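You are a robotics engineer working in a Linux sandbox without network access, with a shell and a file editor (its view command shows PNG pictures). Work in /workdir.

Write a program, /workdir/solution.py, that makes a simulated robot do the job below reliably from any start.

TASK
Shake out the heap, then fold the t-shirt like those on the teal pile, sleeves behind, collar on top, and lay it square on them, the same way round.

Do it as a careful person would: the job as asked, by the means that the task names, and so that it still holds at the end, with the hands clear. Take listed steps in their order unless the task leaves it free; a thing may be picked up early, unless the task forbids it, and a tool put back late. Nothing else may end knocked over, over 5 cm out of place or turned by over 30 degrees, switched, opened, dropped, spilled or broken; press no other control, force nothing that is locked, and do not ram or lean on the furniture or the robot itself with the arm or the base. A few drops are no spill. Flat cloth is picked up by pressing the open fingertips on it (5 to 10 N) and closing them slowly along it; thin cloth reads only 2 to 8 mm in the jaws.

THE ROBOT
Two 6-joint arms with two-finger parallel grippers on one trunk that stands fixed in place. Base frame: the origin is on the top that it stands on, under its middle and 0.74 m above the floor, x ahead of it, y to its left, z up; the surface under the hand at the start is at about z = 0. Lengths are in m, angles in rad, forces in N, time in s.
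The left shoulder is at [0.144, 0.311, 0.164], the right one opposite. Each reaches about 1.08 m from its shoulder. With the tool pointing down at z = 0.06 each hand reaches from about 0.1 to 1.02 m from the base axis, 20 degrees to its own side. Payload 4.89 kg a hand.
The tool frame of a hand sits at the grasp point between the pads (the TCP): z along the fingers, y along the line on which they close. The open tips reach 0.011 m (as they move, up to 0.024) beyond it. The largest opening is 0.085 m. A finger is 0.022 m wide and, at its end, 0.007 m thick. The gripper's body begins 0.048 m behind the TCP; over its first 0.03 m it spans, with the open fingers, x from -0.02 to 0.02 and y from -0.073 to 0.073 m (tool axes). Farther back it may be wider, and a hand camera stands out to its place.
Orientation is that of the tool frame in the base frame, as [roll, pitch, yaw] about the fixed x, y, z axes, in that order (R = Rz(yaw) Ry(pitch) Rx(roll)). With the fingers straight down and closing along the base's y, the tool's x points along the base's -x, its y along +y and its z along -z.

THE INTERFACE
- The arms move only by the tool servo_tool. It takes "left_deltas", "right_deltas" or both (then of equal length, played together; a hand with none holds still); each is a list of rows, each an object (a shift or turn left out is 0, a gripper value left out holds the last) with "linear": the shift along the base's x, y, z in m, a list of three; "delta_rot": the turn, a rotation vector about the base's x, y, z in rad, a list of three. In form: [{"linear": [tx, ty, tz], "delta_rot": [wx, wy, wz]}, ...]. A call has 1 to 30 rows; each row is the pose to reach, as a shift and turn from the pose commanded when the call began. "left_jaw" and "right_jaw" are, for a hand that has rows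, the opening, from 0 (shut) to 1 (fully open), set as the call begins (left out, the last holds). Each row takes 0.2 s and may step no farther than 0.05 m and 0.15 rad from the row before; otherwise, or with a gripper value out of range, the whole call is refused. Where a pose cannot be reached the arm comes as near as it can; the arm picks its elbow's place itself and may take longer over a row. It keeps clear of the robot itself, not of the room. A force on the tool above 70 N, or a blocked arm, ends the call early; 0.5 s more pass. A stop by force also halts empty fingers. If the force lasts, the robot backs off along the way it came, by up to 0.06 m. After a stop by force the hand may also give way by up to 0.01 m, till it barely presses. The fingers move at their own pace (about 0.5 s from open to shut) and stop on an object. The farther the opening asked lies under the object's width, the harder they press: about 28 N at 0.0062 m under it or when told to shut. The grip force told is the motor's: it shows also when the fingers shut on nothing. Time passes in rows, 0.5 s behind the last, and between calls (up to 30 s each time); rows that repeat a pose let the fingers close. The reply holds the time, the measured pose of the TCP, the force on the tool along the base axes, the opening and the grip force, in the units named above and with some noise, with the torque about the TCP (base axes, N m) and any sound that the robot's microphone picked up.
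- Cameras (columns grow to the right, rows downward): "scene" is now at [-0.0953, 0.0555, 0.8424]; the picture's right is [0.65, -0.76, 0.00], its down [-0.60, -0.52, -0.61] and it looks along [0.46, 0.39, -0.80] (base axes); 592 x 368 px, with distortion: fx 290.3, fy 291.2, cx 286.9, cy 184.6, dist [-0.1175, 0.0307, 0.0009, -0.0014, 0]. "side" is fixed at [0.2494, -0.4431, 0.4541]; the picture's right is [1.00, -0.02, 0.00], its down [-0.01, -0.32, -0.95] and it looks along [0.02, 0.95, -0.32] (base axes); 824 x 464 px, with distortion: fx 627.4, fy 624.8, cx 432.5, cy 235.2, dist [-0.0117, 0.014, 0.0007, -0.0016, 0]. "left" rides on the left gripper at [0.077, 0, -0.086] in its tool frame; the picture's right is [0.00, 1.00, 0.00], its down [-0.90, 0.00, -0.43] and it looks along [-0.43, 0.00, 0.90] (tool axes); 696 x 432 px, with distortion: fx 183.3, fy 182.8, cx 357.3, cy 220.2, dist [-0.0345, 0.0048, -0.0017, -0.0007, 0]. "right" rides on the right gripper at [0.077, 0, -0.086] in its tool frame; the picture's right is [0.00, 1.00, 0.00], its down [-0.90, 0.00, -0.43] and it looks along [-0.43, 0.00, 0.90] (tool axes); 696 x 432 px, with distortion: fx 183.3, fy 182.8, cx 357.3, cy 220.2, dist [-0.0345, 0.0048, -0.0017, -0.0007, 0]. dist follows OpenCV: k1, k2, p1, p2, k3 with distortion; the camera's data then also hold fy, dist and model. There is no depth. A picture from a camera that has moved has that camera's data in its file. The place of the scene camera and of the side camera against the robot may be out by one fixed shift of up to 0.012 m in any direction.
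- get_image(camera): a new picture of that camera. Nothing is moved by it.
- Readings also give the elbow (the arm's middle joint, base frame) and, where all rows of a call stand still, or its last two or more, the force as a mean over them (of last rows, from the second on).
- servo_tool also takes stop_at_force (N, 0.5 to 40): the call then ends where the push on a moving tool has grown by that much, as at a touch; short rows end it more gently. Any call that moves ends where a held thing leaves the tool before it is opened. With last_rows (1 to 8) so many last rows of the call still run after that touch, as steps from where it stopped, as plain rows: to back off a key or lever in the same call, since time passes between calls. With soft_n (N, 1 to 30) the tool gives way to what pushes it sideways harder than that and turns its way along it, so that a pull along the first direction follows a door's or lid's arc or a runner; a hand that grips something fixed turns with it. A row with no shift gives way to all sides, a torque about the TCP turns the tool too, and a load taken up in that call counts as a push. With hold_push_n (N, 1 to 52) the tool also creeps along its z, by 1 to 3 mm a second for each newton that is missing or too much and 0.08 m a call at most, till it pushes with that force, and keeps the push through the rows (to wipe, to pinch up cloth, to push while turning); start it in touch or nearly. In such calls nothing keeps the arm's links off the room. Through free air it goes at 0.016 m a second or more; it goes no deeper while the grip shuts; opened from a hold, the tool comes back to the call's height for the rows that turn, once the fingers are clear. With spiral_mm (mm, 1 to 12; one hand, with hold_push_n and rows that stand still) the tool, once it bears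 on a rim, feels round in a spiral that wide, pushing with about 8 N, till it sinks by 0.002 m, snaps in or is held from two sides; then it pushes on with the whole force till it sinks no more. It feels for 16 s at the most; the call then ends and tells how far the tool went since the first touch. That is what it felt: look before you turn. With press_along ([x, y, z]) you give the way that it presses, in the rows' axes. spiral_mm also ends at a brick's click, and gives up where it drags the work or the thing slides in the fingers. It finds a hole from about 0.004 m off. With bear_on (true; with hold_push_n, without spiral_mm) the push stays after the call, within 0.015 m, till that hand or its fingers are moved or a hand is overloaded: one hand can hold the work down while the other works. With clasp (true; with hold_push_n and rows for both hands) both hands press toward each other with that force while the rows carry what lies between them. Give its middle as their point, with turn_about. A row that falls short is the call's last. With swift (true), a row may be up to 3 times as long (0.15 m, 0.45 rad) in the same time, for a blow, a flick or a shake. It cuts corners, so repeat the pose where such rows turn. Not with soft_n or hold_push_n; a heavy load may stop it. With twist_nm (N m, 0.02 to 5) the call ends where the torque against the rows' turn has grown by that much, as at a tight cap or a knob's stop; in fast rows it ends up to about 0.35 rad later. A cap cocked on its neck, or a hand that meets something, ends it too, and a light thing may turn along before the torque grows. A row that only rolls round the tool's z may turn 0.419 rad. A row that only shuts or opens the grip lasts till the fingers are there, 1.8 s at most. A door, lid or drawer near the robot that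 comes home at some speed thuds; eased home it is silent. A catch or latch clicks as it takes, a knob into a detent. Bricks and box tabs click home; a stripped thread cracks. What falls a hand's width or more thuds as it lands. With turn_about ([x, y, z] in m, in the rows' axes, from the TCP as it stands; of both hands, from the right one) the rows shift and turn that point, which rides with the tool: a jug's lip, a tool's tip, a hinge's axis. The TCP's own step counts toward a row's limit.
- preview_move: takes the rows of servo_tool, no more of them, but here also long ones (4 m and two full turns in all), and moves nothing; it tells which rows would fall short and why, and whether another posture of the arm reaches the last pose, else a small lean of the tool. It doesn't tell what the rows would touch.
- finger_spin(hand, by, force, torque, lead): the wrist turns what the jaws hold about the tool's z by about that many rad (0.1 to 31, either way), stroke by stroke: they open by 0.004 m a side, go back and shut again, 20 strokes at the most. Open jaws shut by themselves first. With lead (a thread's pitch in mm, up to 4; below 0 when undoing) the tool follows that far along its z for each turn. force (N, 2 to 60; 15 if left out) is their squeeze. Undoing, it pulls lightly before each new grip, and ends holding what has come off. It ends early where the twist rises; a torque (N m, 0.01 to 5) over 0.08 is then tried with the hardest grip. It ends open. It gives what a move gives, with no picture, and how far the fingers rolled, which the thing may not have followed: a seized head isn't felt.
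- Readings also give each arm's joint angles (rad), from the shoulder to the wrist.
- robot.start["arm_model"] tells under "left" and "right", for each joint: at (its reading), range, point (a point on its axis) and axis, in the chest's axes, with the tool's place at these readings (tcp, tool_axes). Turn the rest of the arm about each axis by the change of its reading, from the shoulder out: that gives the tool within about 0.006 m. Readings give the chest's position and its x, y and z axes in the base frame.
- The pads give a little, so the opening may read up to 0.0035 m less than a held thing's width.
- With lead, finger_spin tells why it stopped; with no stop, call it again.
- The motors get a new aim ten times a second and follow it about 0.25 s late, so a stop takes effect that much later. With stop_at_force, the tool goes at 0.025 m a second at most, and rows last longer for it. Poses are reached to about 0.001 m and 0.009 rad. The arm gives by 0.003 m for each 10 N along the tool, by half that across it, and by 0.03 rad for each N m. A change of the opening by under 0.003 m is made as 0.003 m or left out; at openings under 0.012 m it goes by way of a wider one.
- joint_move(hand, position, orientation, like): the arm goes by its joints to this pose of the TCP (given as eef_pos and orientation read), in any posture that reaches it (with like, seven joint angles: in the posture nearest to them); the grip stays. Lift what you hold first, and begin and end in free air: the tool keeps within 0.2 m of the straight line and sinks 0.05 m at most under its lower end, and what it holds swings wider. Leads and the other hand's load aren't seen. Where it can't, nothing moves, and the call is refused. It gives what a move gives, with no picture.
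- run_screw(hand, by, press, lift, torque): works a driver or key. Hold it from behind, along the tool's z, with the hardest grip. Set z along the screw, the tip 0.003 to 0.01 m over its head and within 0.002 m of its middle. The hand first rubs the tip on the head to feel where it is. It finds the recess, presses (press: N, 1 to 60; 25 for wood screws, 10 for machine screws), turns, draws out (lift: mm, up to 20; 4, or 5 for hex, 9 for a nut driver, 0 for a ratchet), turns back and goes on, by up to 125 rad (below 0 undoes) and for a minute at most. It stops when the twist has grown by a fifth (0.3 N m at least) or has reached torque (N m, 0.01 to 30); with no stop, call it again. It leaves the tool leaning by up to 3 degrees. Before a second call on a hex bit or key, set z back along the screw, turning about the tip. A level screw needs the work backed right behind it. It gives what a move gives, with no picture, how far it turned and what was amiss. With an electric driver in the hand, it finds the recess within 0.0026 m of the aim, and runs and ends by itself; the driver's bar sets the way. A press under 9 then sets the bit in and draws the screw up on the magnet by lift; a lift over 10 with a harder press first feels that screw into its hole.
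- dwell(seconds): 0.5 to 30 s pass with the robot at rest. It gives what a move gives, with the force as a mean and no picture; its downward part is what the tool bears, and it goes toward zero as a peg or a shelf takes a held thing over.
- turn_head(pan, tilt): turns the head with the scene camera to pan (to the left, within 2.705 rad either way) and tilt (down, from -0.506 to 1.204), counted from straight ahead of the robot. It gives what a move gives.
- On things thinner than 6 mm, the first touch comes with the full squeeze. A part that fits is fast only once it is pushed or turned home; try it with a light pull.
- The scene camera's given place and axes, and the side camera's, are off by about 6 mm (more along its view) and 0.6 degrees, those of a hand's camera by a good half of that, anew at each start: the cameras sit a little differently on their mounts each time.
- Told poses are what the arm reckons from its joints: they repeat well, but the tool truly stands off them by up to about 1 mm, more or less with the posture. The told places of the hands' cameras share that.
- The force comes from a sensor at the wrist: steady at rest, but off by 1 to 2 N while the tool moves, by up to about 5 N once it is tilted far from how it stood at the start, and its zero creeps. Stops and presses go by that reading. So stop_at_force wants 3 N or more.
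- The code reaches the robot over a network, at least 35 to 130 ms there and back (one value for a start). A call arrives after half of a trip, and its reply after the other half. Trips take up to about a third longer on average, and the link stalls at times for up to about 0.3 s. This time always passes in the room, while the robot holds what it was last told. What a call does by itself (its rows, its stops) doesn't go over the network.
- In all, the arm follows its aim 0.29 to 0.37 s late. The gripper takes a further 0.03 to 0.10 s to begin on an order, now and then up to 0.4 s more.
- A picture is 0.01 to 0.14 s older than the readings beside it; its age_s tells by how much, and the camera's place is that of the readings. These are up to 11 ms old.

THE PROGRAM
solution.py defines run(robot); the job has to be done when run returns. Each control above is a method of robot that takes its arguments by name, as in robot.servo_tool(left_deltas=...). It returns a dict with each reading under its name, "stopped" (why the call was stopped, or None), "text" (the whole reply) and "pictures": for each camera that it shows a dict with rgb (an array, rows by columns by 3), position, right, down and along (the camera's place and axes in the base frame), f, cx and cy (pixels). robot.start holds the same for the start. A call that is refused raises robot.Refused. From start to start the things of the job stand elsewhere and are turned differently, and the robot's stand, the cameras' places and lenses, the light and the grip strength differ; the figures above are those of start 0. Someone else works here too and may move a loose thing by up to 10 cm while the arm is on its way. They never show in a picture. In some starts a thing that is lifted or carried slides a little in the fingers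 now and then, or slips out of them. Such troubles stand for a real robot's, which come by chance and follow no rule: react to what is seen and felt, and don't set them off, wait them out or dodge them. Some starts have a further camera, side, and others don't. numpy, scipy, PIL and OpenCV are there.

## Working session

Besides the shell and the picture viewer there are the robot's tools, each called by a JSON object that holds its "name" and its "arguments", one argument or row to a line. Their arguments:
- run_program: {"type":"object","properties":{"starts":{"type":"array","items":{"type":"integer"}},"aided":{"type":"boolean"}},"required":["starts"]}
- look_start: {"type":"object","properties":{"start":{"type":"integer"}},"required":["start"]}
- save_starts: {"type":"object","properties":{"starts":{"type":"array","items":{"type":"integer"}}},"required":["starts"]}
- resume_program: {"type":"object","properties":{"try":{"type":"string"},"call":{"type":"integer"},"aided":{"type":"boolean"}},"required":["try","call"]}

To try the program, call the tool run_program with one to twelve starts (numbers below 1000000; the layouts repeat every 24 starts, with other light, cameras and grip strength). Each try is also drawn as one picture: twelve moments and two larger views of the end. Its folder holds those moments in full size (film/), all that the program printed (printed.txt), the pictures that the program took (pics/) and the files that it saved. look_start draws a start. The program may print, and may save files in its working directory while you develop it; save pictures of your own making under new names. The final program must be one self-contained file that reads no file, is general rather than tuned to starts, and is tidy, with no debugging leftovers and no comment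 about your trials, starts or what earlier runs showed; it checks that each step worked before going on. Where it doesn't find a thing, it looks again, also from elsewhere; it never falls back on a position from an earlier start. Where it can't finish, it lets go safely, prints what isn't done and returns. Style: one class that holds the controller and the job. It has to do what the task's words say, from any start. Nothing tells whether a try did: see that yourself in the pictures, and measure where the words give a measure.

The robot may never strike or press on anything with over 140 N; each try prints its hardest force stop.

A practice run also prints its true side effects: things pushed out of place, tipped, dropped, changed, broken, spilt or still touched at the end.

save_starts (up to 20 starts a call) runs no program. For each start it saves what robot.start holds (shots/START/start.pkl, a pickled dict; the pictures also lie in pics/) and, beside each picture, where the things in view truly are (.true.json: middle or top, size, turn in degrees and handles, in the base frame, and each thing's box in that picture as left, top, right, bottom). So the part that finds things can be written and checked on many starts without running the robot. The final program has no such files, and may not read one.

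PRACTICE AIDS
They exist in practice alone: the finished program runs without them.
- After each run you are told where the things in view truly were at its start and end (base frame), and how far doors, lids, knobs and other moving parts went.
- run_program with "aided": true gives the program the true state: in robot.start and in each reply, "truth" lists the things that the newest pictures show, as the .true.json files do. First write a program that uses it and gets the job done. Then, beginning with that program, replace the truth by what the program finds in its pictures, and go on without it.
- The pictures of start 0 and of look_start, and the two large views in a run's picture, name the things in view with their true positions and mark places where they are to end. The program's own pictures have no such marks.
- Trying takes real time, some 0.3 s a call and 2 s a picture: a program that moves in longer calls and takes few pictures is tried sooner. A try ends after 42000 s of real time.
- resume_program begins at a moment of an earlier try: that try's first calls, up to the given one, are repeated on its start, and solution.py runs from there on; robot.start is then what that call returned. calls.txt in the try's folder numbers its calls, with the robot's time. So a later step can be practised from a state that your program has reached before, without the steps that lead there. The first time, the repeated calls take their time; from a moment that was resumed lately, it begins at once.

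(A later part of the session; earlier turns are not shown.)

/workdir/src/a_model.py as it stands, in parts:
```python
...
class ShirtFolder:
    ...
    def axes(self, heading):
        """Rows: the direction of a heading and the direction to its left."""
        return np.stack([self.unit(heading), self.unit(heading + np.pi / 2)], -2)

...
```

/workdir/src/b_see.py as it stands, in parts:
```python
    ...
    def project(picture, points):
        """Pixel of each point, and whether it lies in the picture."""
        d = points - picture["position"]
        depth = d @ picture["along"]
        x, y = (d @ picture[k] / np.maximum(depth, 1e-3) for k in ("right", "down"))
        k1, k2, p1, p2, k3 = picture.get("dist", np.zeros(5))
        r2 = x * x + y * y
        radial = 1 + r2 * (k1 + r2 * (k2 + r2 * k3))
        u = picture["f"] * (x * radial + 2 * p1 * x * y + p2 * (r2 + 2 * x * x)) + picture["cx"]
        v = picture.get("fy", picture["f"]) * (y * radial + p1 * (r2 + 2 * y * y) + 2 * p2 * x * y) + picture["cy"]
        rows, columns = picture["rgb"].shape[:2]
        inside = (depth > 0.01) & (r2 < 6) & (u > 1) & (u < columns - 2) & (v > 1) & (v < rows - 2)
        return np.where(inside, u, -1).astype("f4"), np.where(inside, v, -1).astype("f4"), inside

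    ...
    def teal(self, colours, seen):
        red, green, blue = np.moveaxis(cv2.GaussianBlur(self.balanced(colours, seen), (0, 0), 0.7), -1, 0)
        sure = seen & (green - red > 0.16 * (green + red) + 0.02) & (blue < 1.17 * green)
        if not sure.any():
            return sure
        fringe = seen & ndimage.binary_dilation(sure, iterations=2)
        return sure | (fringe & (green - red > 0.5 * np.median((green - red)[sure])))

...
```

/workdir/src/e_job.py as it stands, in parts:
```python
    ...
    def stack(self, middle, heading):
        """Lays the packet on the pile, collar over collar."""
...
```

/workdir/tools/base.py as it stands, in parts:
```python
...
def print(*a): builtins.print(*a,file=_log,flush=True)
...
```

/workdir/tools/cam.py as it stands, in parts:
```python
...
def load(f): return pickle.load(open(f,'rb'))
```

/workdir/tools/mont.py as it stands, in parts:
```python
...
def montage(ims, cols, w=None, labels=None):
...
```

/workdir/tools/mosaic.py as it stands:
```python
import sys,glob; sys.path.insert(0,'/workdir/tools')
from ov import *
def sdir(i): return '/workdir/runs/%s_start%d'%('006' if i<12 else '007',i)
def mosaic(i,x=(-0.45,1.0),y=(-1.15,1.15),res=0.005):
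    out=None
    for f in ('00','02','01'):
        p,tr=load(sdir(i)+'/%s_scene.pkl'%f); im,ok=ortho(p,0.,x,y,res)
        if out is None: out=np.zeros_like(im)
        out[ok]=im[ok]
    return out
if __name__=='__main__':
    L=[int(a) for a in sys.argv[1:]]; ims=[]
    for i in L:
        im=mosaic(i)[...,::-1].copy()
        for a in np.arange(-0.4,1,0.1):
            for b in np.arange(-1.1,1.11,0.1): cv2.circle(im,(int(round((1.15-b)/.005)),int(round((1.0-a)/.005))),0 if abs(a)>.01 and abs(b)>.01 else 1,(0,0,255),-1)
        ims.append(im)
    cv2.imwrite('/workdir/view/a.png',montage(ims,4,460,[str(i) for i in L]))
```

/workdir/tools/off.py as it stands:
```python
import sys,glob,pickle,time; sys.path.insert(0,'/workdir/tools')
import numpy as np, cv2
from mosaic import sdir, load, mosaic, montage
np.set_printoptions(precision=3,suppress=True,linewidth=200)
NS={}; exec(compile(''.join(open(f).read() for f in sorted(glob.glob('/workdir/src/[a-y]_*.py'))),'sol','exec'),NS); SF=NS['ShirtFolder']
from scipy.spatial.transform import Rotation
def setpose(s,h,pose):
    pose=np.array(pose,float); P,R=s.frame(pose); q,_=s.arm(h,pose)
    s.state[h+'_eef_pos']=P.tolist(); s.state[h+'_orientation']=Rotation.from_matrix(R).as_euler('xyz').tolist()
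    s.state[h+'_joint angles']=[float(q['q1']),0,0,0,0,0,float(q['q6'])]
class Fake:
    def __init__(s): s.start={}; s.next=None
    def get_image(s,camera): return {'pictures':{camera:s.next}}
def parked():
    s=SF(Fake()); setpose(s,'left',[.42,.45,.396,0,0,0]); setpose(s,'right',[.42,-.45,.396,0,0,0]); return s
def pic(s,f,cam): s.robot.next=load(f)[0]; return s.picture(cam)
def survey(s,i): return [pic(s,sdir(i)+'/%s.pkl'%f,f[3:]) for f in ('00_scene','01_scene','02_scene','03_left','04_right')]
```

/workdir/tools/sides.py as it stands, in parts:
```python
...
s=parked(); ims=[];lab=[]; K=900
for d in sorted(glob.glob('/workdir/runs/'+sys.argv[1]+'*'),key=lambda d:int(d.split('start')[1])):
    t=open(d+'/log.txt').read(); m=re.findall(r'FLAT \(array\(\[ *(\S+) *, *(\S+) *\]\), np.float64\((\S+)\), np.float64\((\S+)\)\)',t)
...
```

View /workdir/view/a.png

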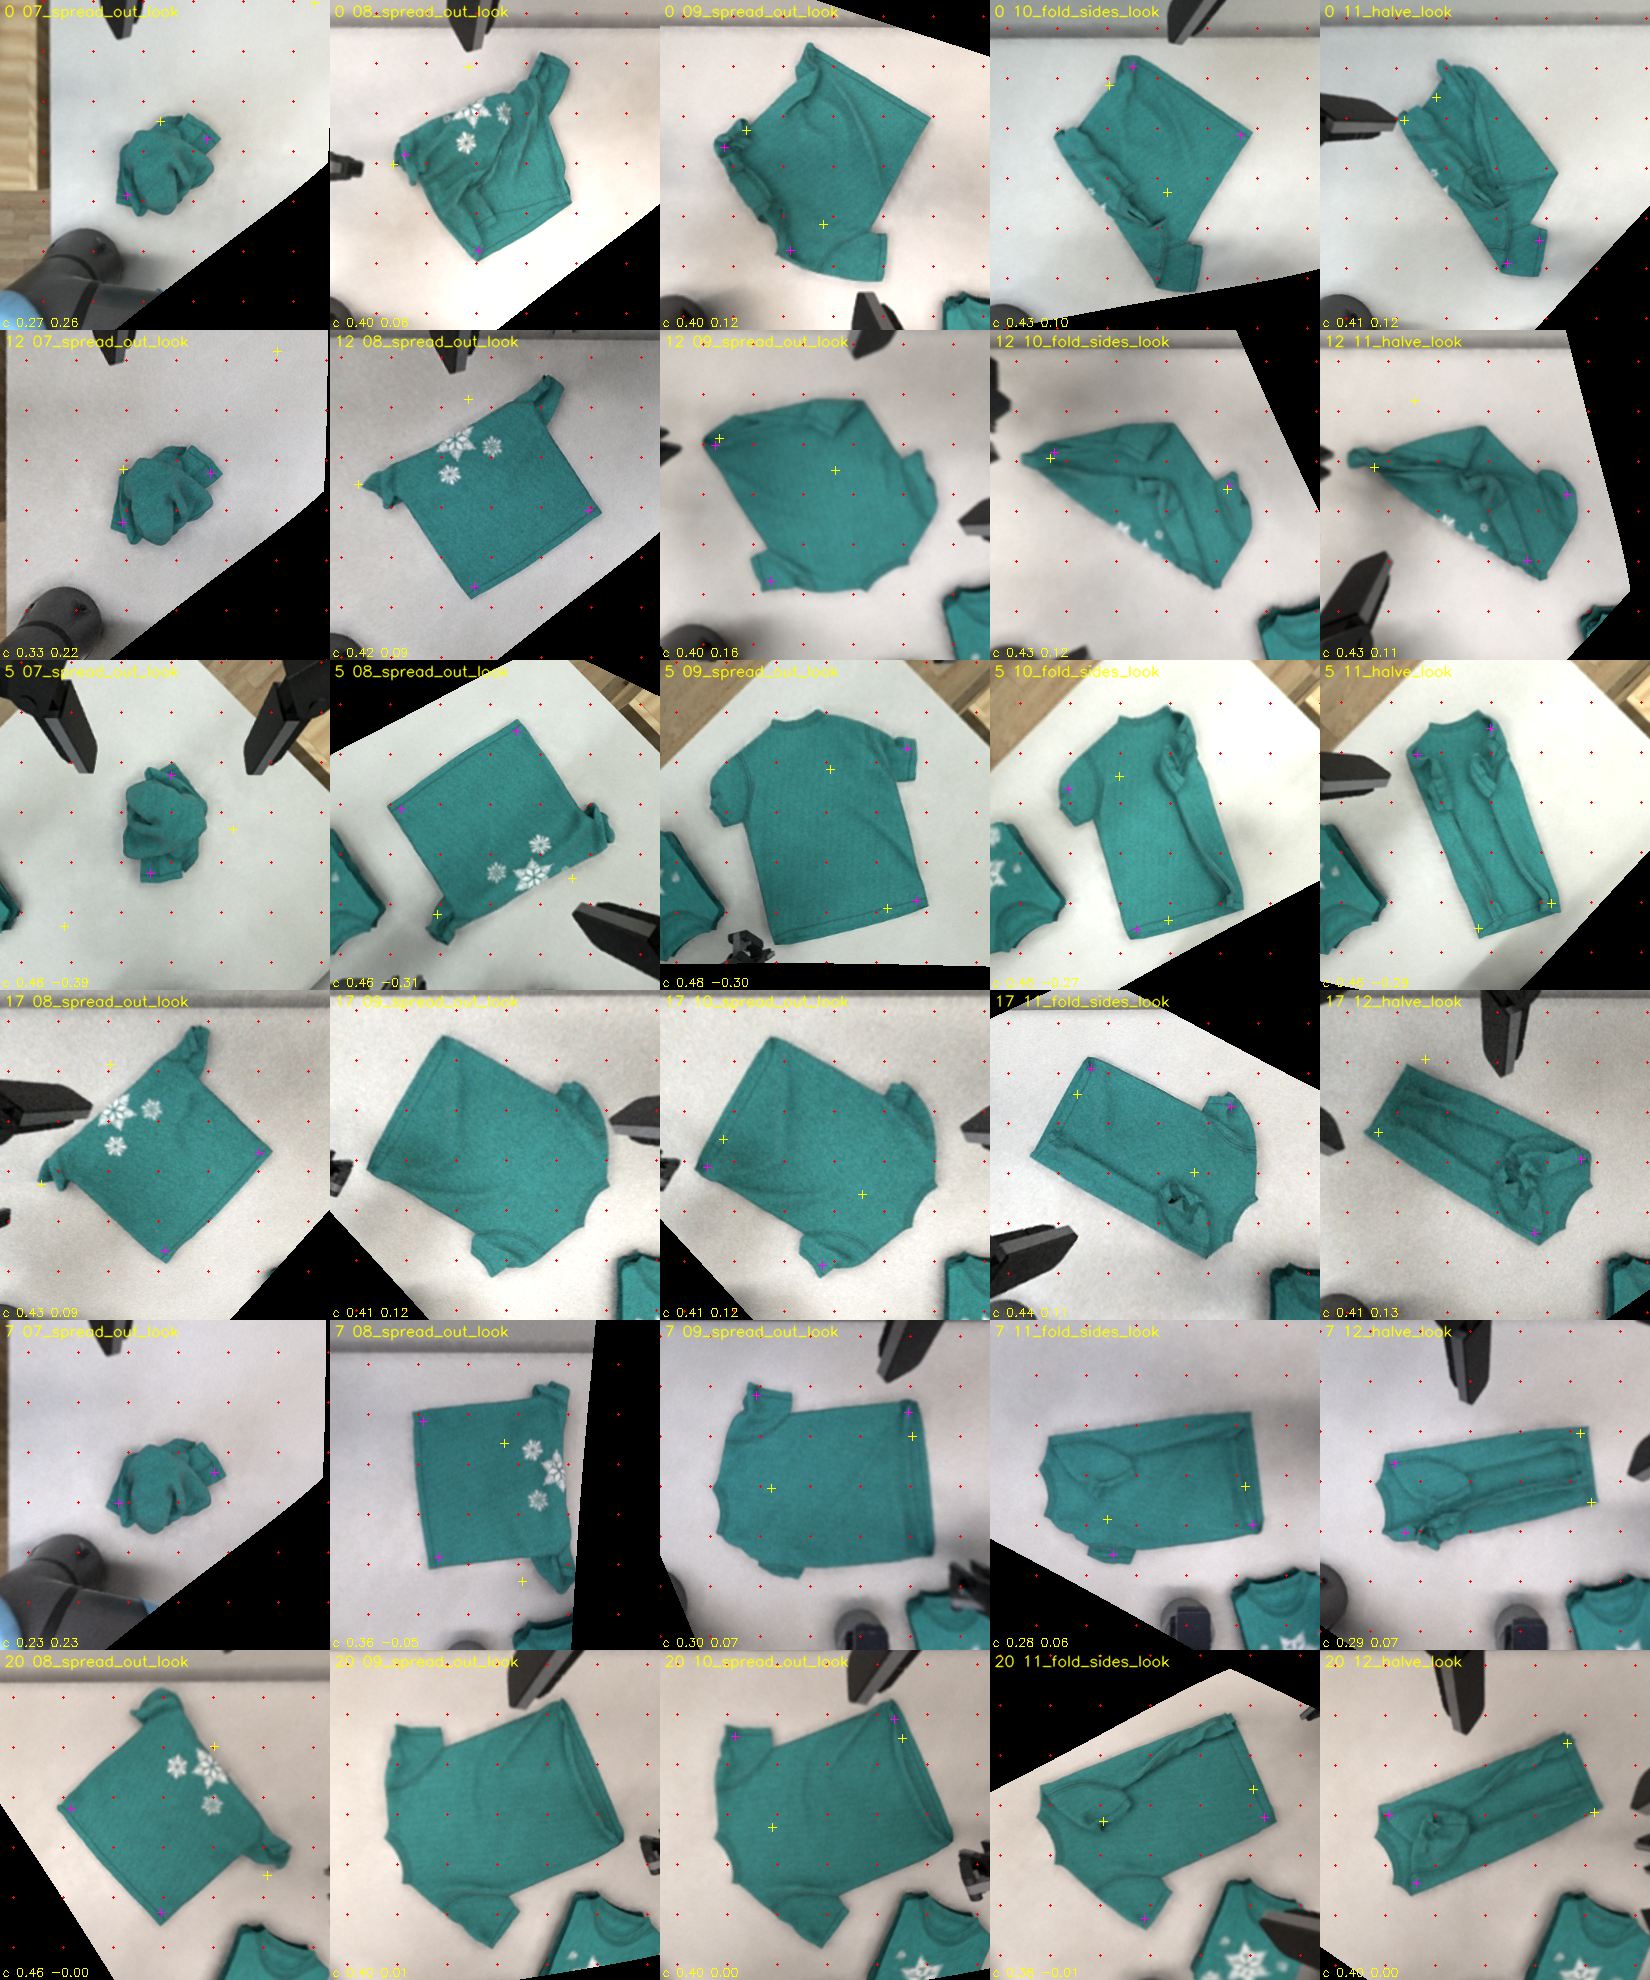

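View /workdir/view/b.png

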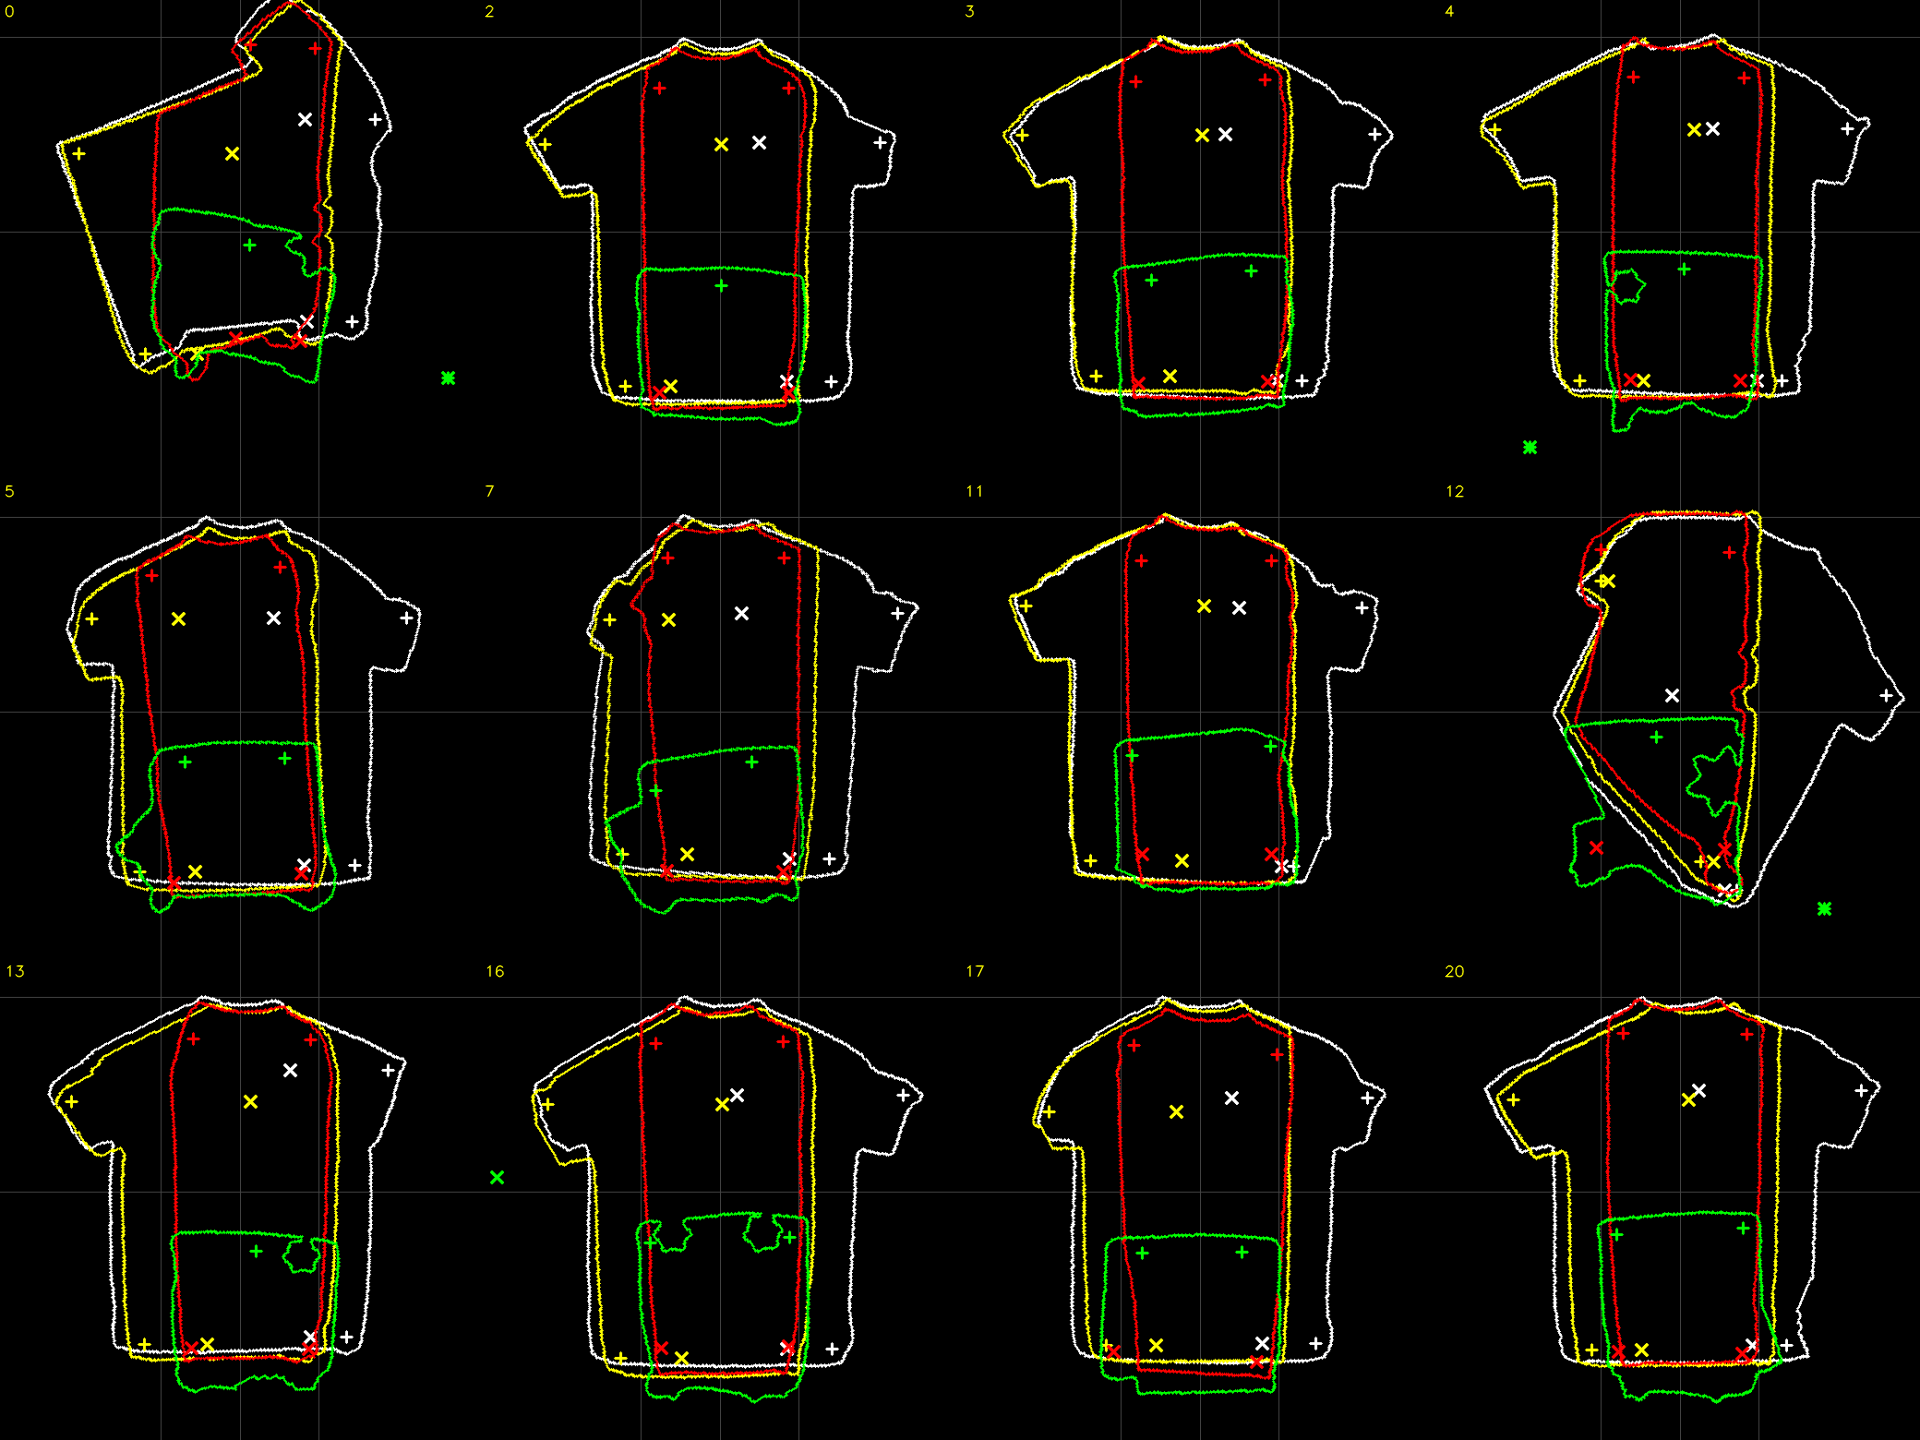

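```bash
cd /workdir; cat > tools/fin.py <<'E'
"""fin.py run [starts]: last check picture in the pile's frame, collar up, with the pile's outline and 1.5 cm beyond"""
from off import *
import os
s=parked(); ims=[];lab=[]; W=int(os.environ.get('W',400)); R=0.17
ds=sorted(glob.glob('/workdir/runs/'+sys.argv[1]+'*'),key=lambda d:int(d.split('start')[1]))
if len(sys.argv)>2: ds=[d for d in ds if d.split('start')[1] in sys.argv[2].split(',')]
for d in ds:
    fs=sorted(glob.glob(d+'/[0-9][0-9]_check_look.pkl'))
    for f in (fs if os.environ.get('ALL') else fs[-1:]):
        p=load(f)[0]; P=p['pile']; ax=s.axes(P['heading']); t=np.linspace(R,-R,W)
        loc=np.stack(np.meshgrid(t,t,indexing='ij'),-1); pts=np.concatenate([P['centre']+loc@ax,np.full((W,W,1),P['top']+0.006)],-1)
        u,v,ins=s.project(p,pts); col=cv2.remap(p['rgb'].astype('f4'),u,v,cv2.INTER_CUBIC)
        m=s.teal(col,ins); lb,n=ndimage.label(m); m=ndimage.binary_fill_holes(lb==np.bincount(lb[lb>0]).argmax()); q=loc[m]
        im=np.ascontiguousarray(np.clip(col*110/np.median(col[m][:,1]),0,255).astype('u1')[...,::-1])
        px=lambda a,b:(int((R-b)*W/2/R),int((R-a)*W/2/R))
        h=np.array([0.229,0.189])/2
        for e,c in ((0,(0,255,255)),(0.015,(0,0,255))): cv2.rectangle(im,px(*(h+e)),px(*-(h+e)),c,1)
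        cv2.line(im,px(R,0),px(R-0.04,0),(0,0,255))
        over=1000*np.r_[q[:,0].max()-h[0],-q[:,0].min()-h[0],q[:,1].max()-h[1],-q[:,1].min()-h[1]]
        txt='top %.0f bot %.0f L %.0f R %.0f'%tuple(over); print(d.split('start')[1],txt,'cam h %.2f off %.2f'%(p['position'][2],np.linalg.norm(p['position'][:2]-P['centre'])))
        cv2.putText(im,txt,(4,W-6),0,0.5,(0,0,200)); ims.append(im); lab.append(d.split('start')[1])
cv2.imwrite('/workdir/view/a.png',montage(ims,int(os.environ.get('C',4)),W,lab))
E
tools/py tools/fin.py 023 3,5,7,11,13,16,17,20
```

```text
Traceback (most recent call last):
  File "/workdir/tools/fin.py", line 13, in <module>
    m=s.teal(col,ins); lb,n=ndimage.label(m); m=ndimage.binary_fill_holes(lb==np.bincount(lb[lb>0]).argmax()); q=loc[m]
                            ^^^^^^^
NameError: name 'ndimage' is not defined
```

View /workdir/view/a.png

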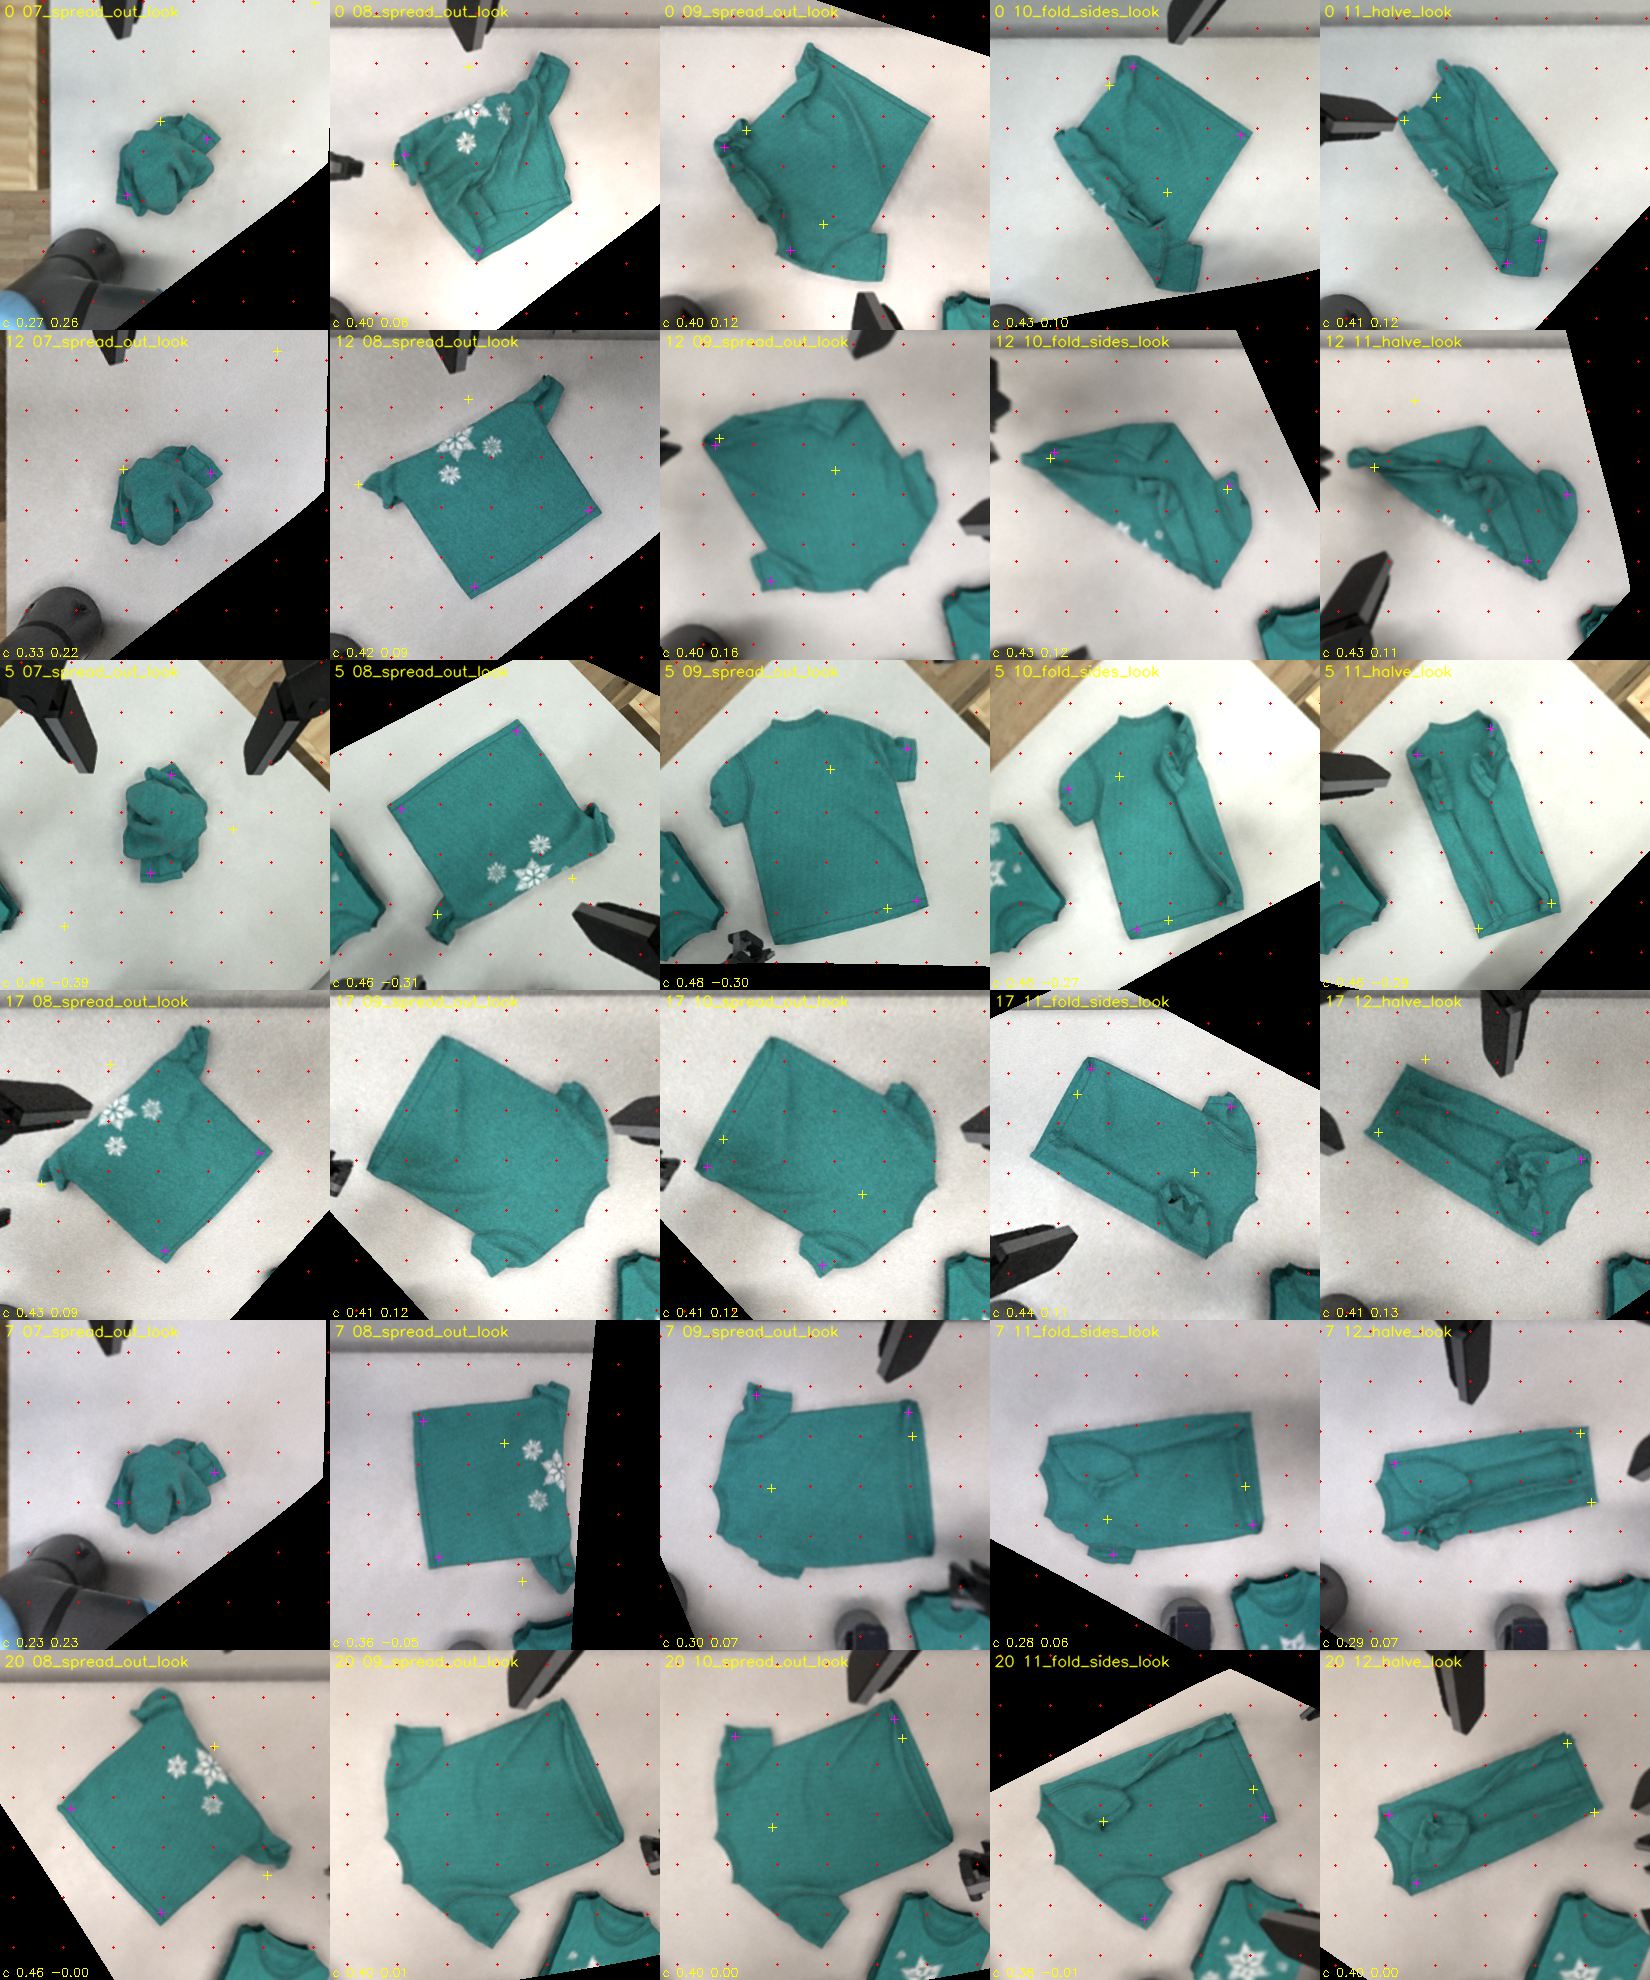

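```bash
cd /workdir; sed -i 's/^import os$/import os\nfrom scipy import ndimage/' tools/fin.py; tools/py tools/fin.py 023 3,5,7,11,13,16,17,20 && echo ok
```

```text
3 top 3 bot 9 L 5 R 37 cam h 0.38 off 0.00
5 top 10 bot 4 L 27 R 33 cam h 0.38 off 0.00
7 top -6 bot 8 L 24 R 33 cam h 0.38 off 0.00
11 top -2 bot 9 L 33 R 41 cam h 0.38 off 0.00
13 top 4 bot -8 L 6 R 4 cam h 0.38 off 0.00
16 top -2 bot 10 L 30 R 35 cam h 0.38 off 0.00
17 top -3 bot 19 L 42 R 21 cam h 0.38 off 0.06
20 top 4 bot 3 L 36 R 22 cam h 0.38 off 0.00
ok
```

View /workdir/view/a.png

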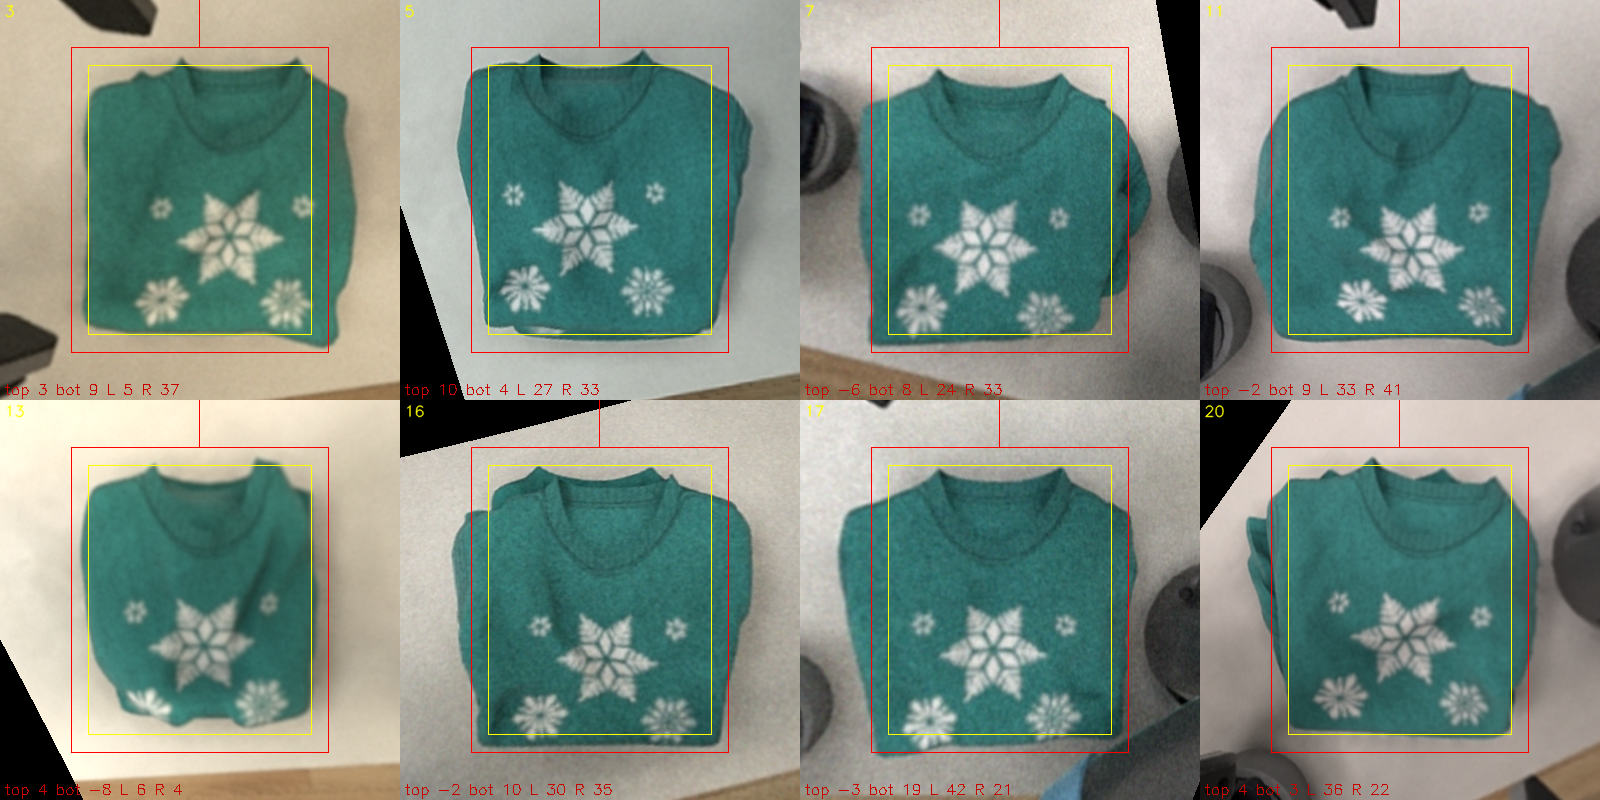

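```bash
cd /workdir; ls runs/023_start*/ | grep -c hangsi; for s in 3 5 7 11 16 17 20; do ls runs/023_start$s | grep -q hangsi && echo $s; done; SKIP=1 tools/py tools/v.py 023 17,11,16,3,20,7,5 480 4 r:stack_gripsi r:stack_hangsi r:stack_midsi r:stack_downsi
```

```text
12
3
5
7
11
16
17
20
```

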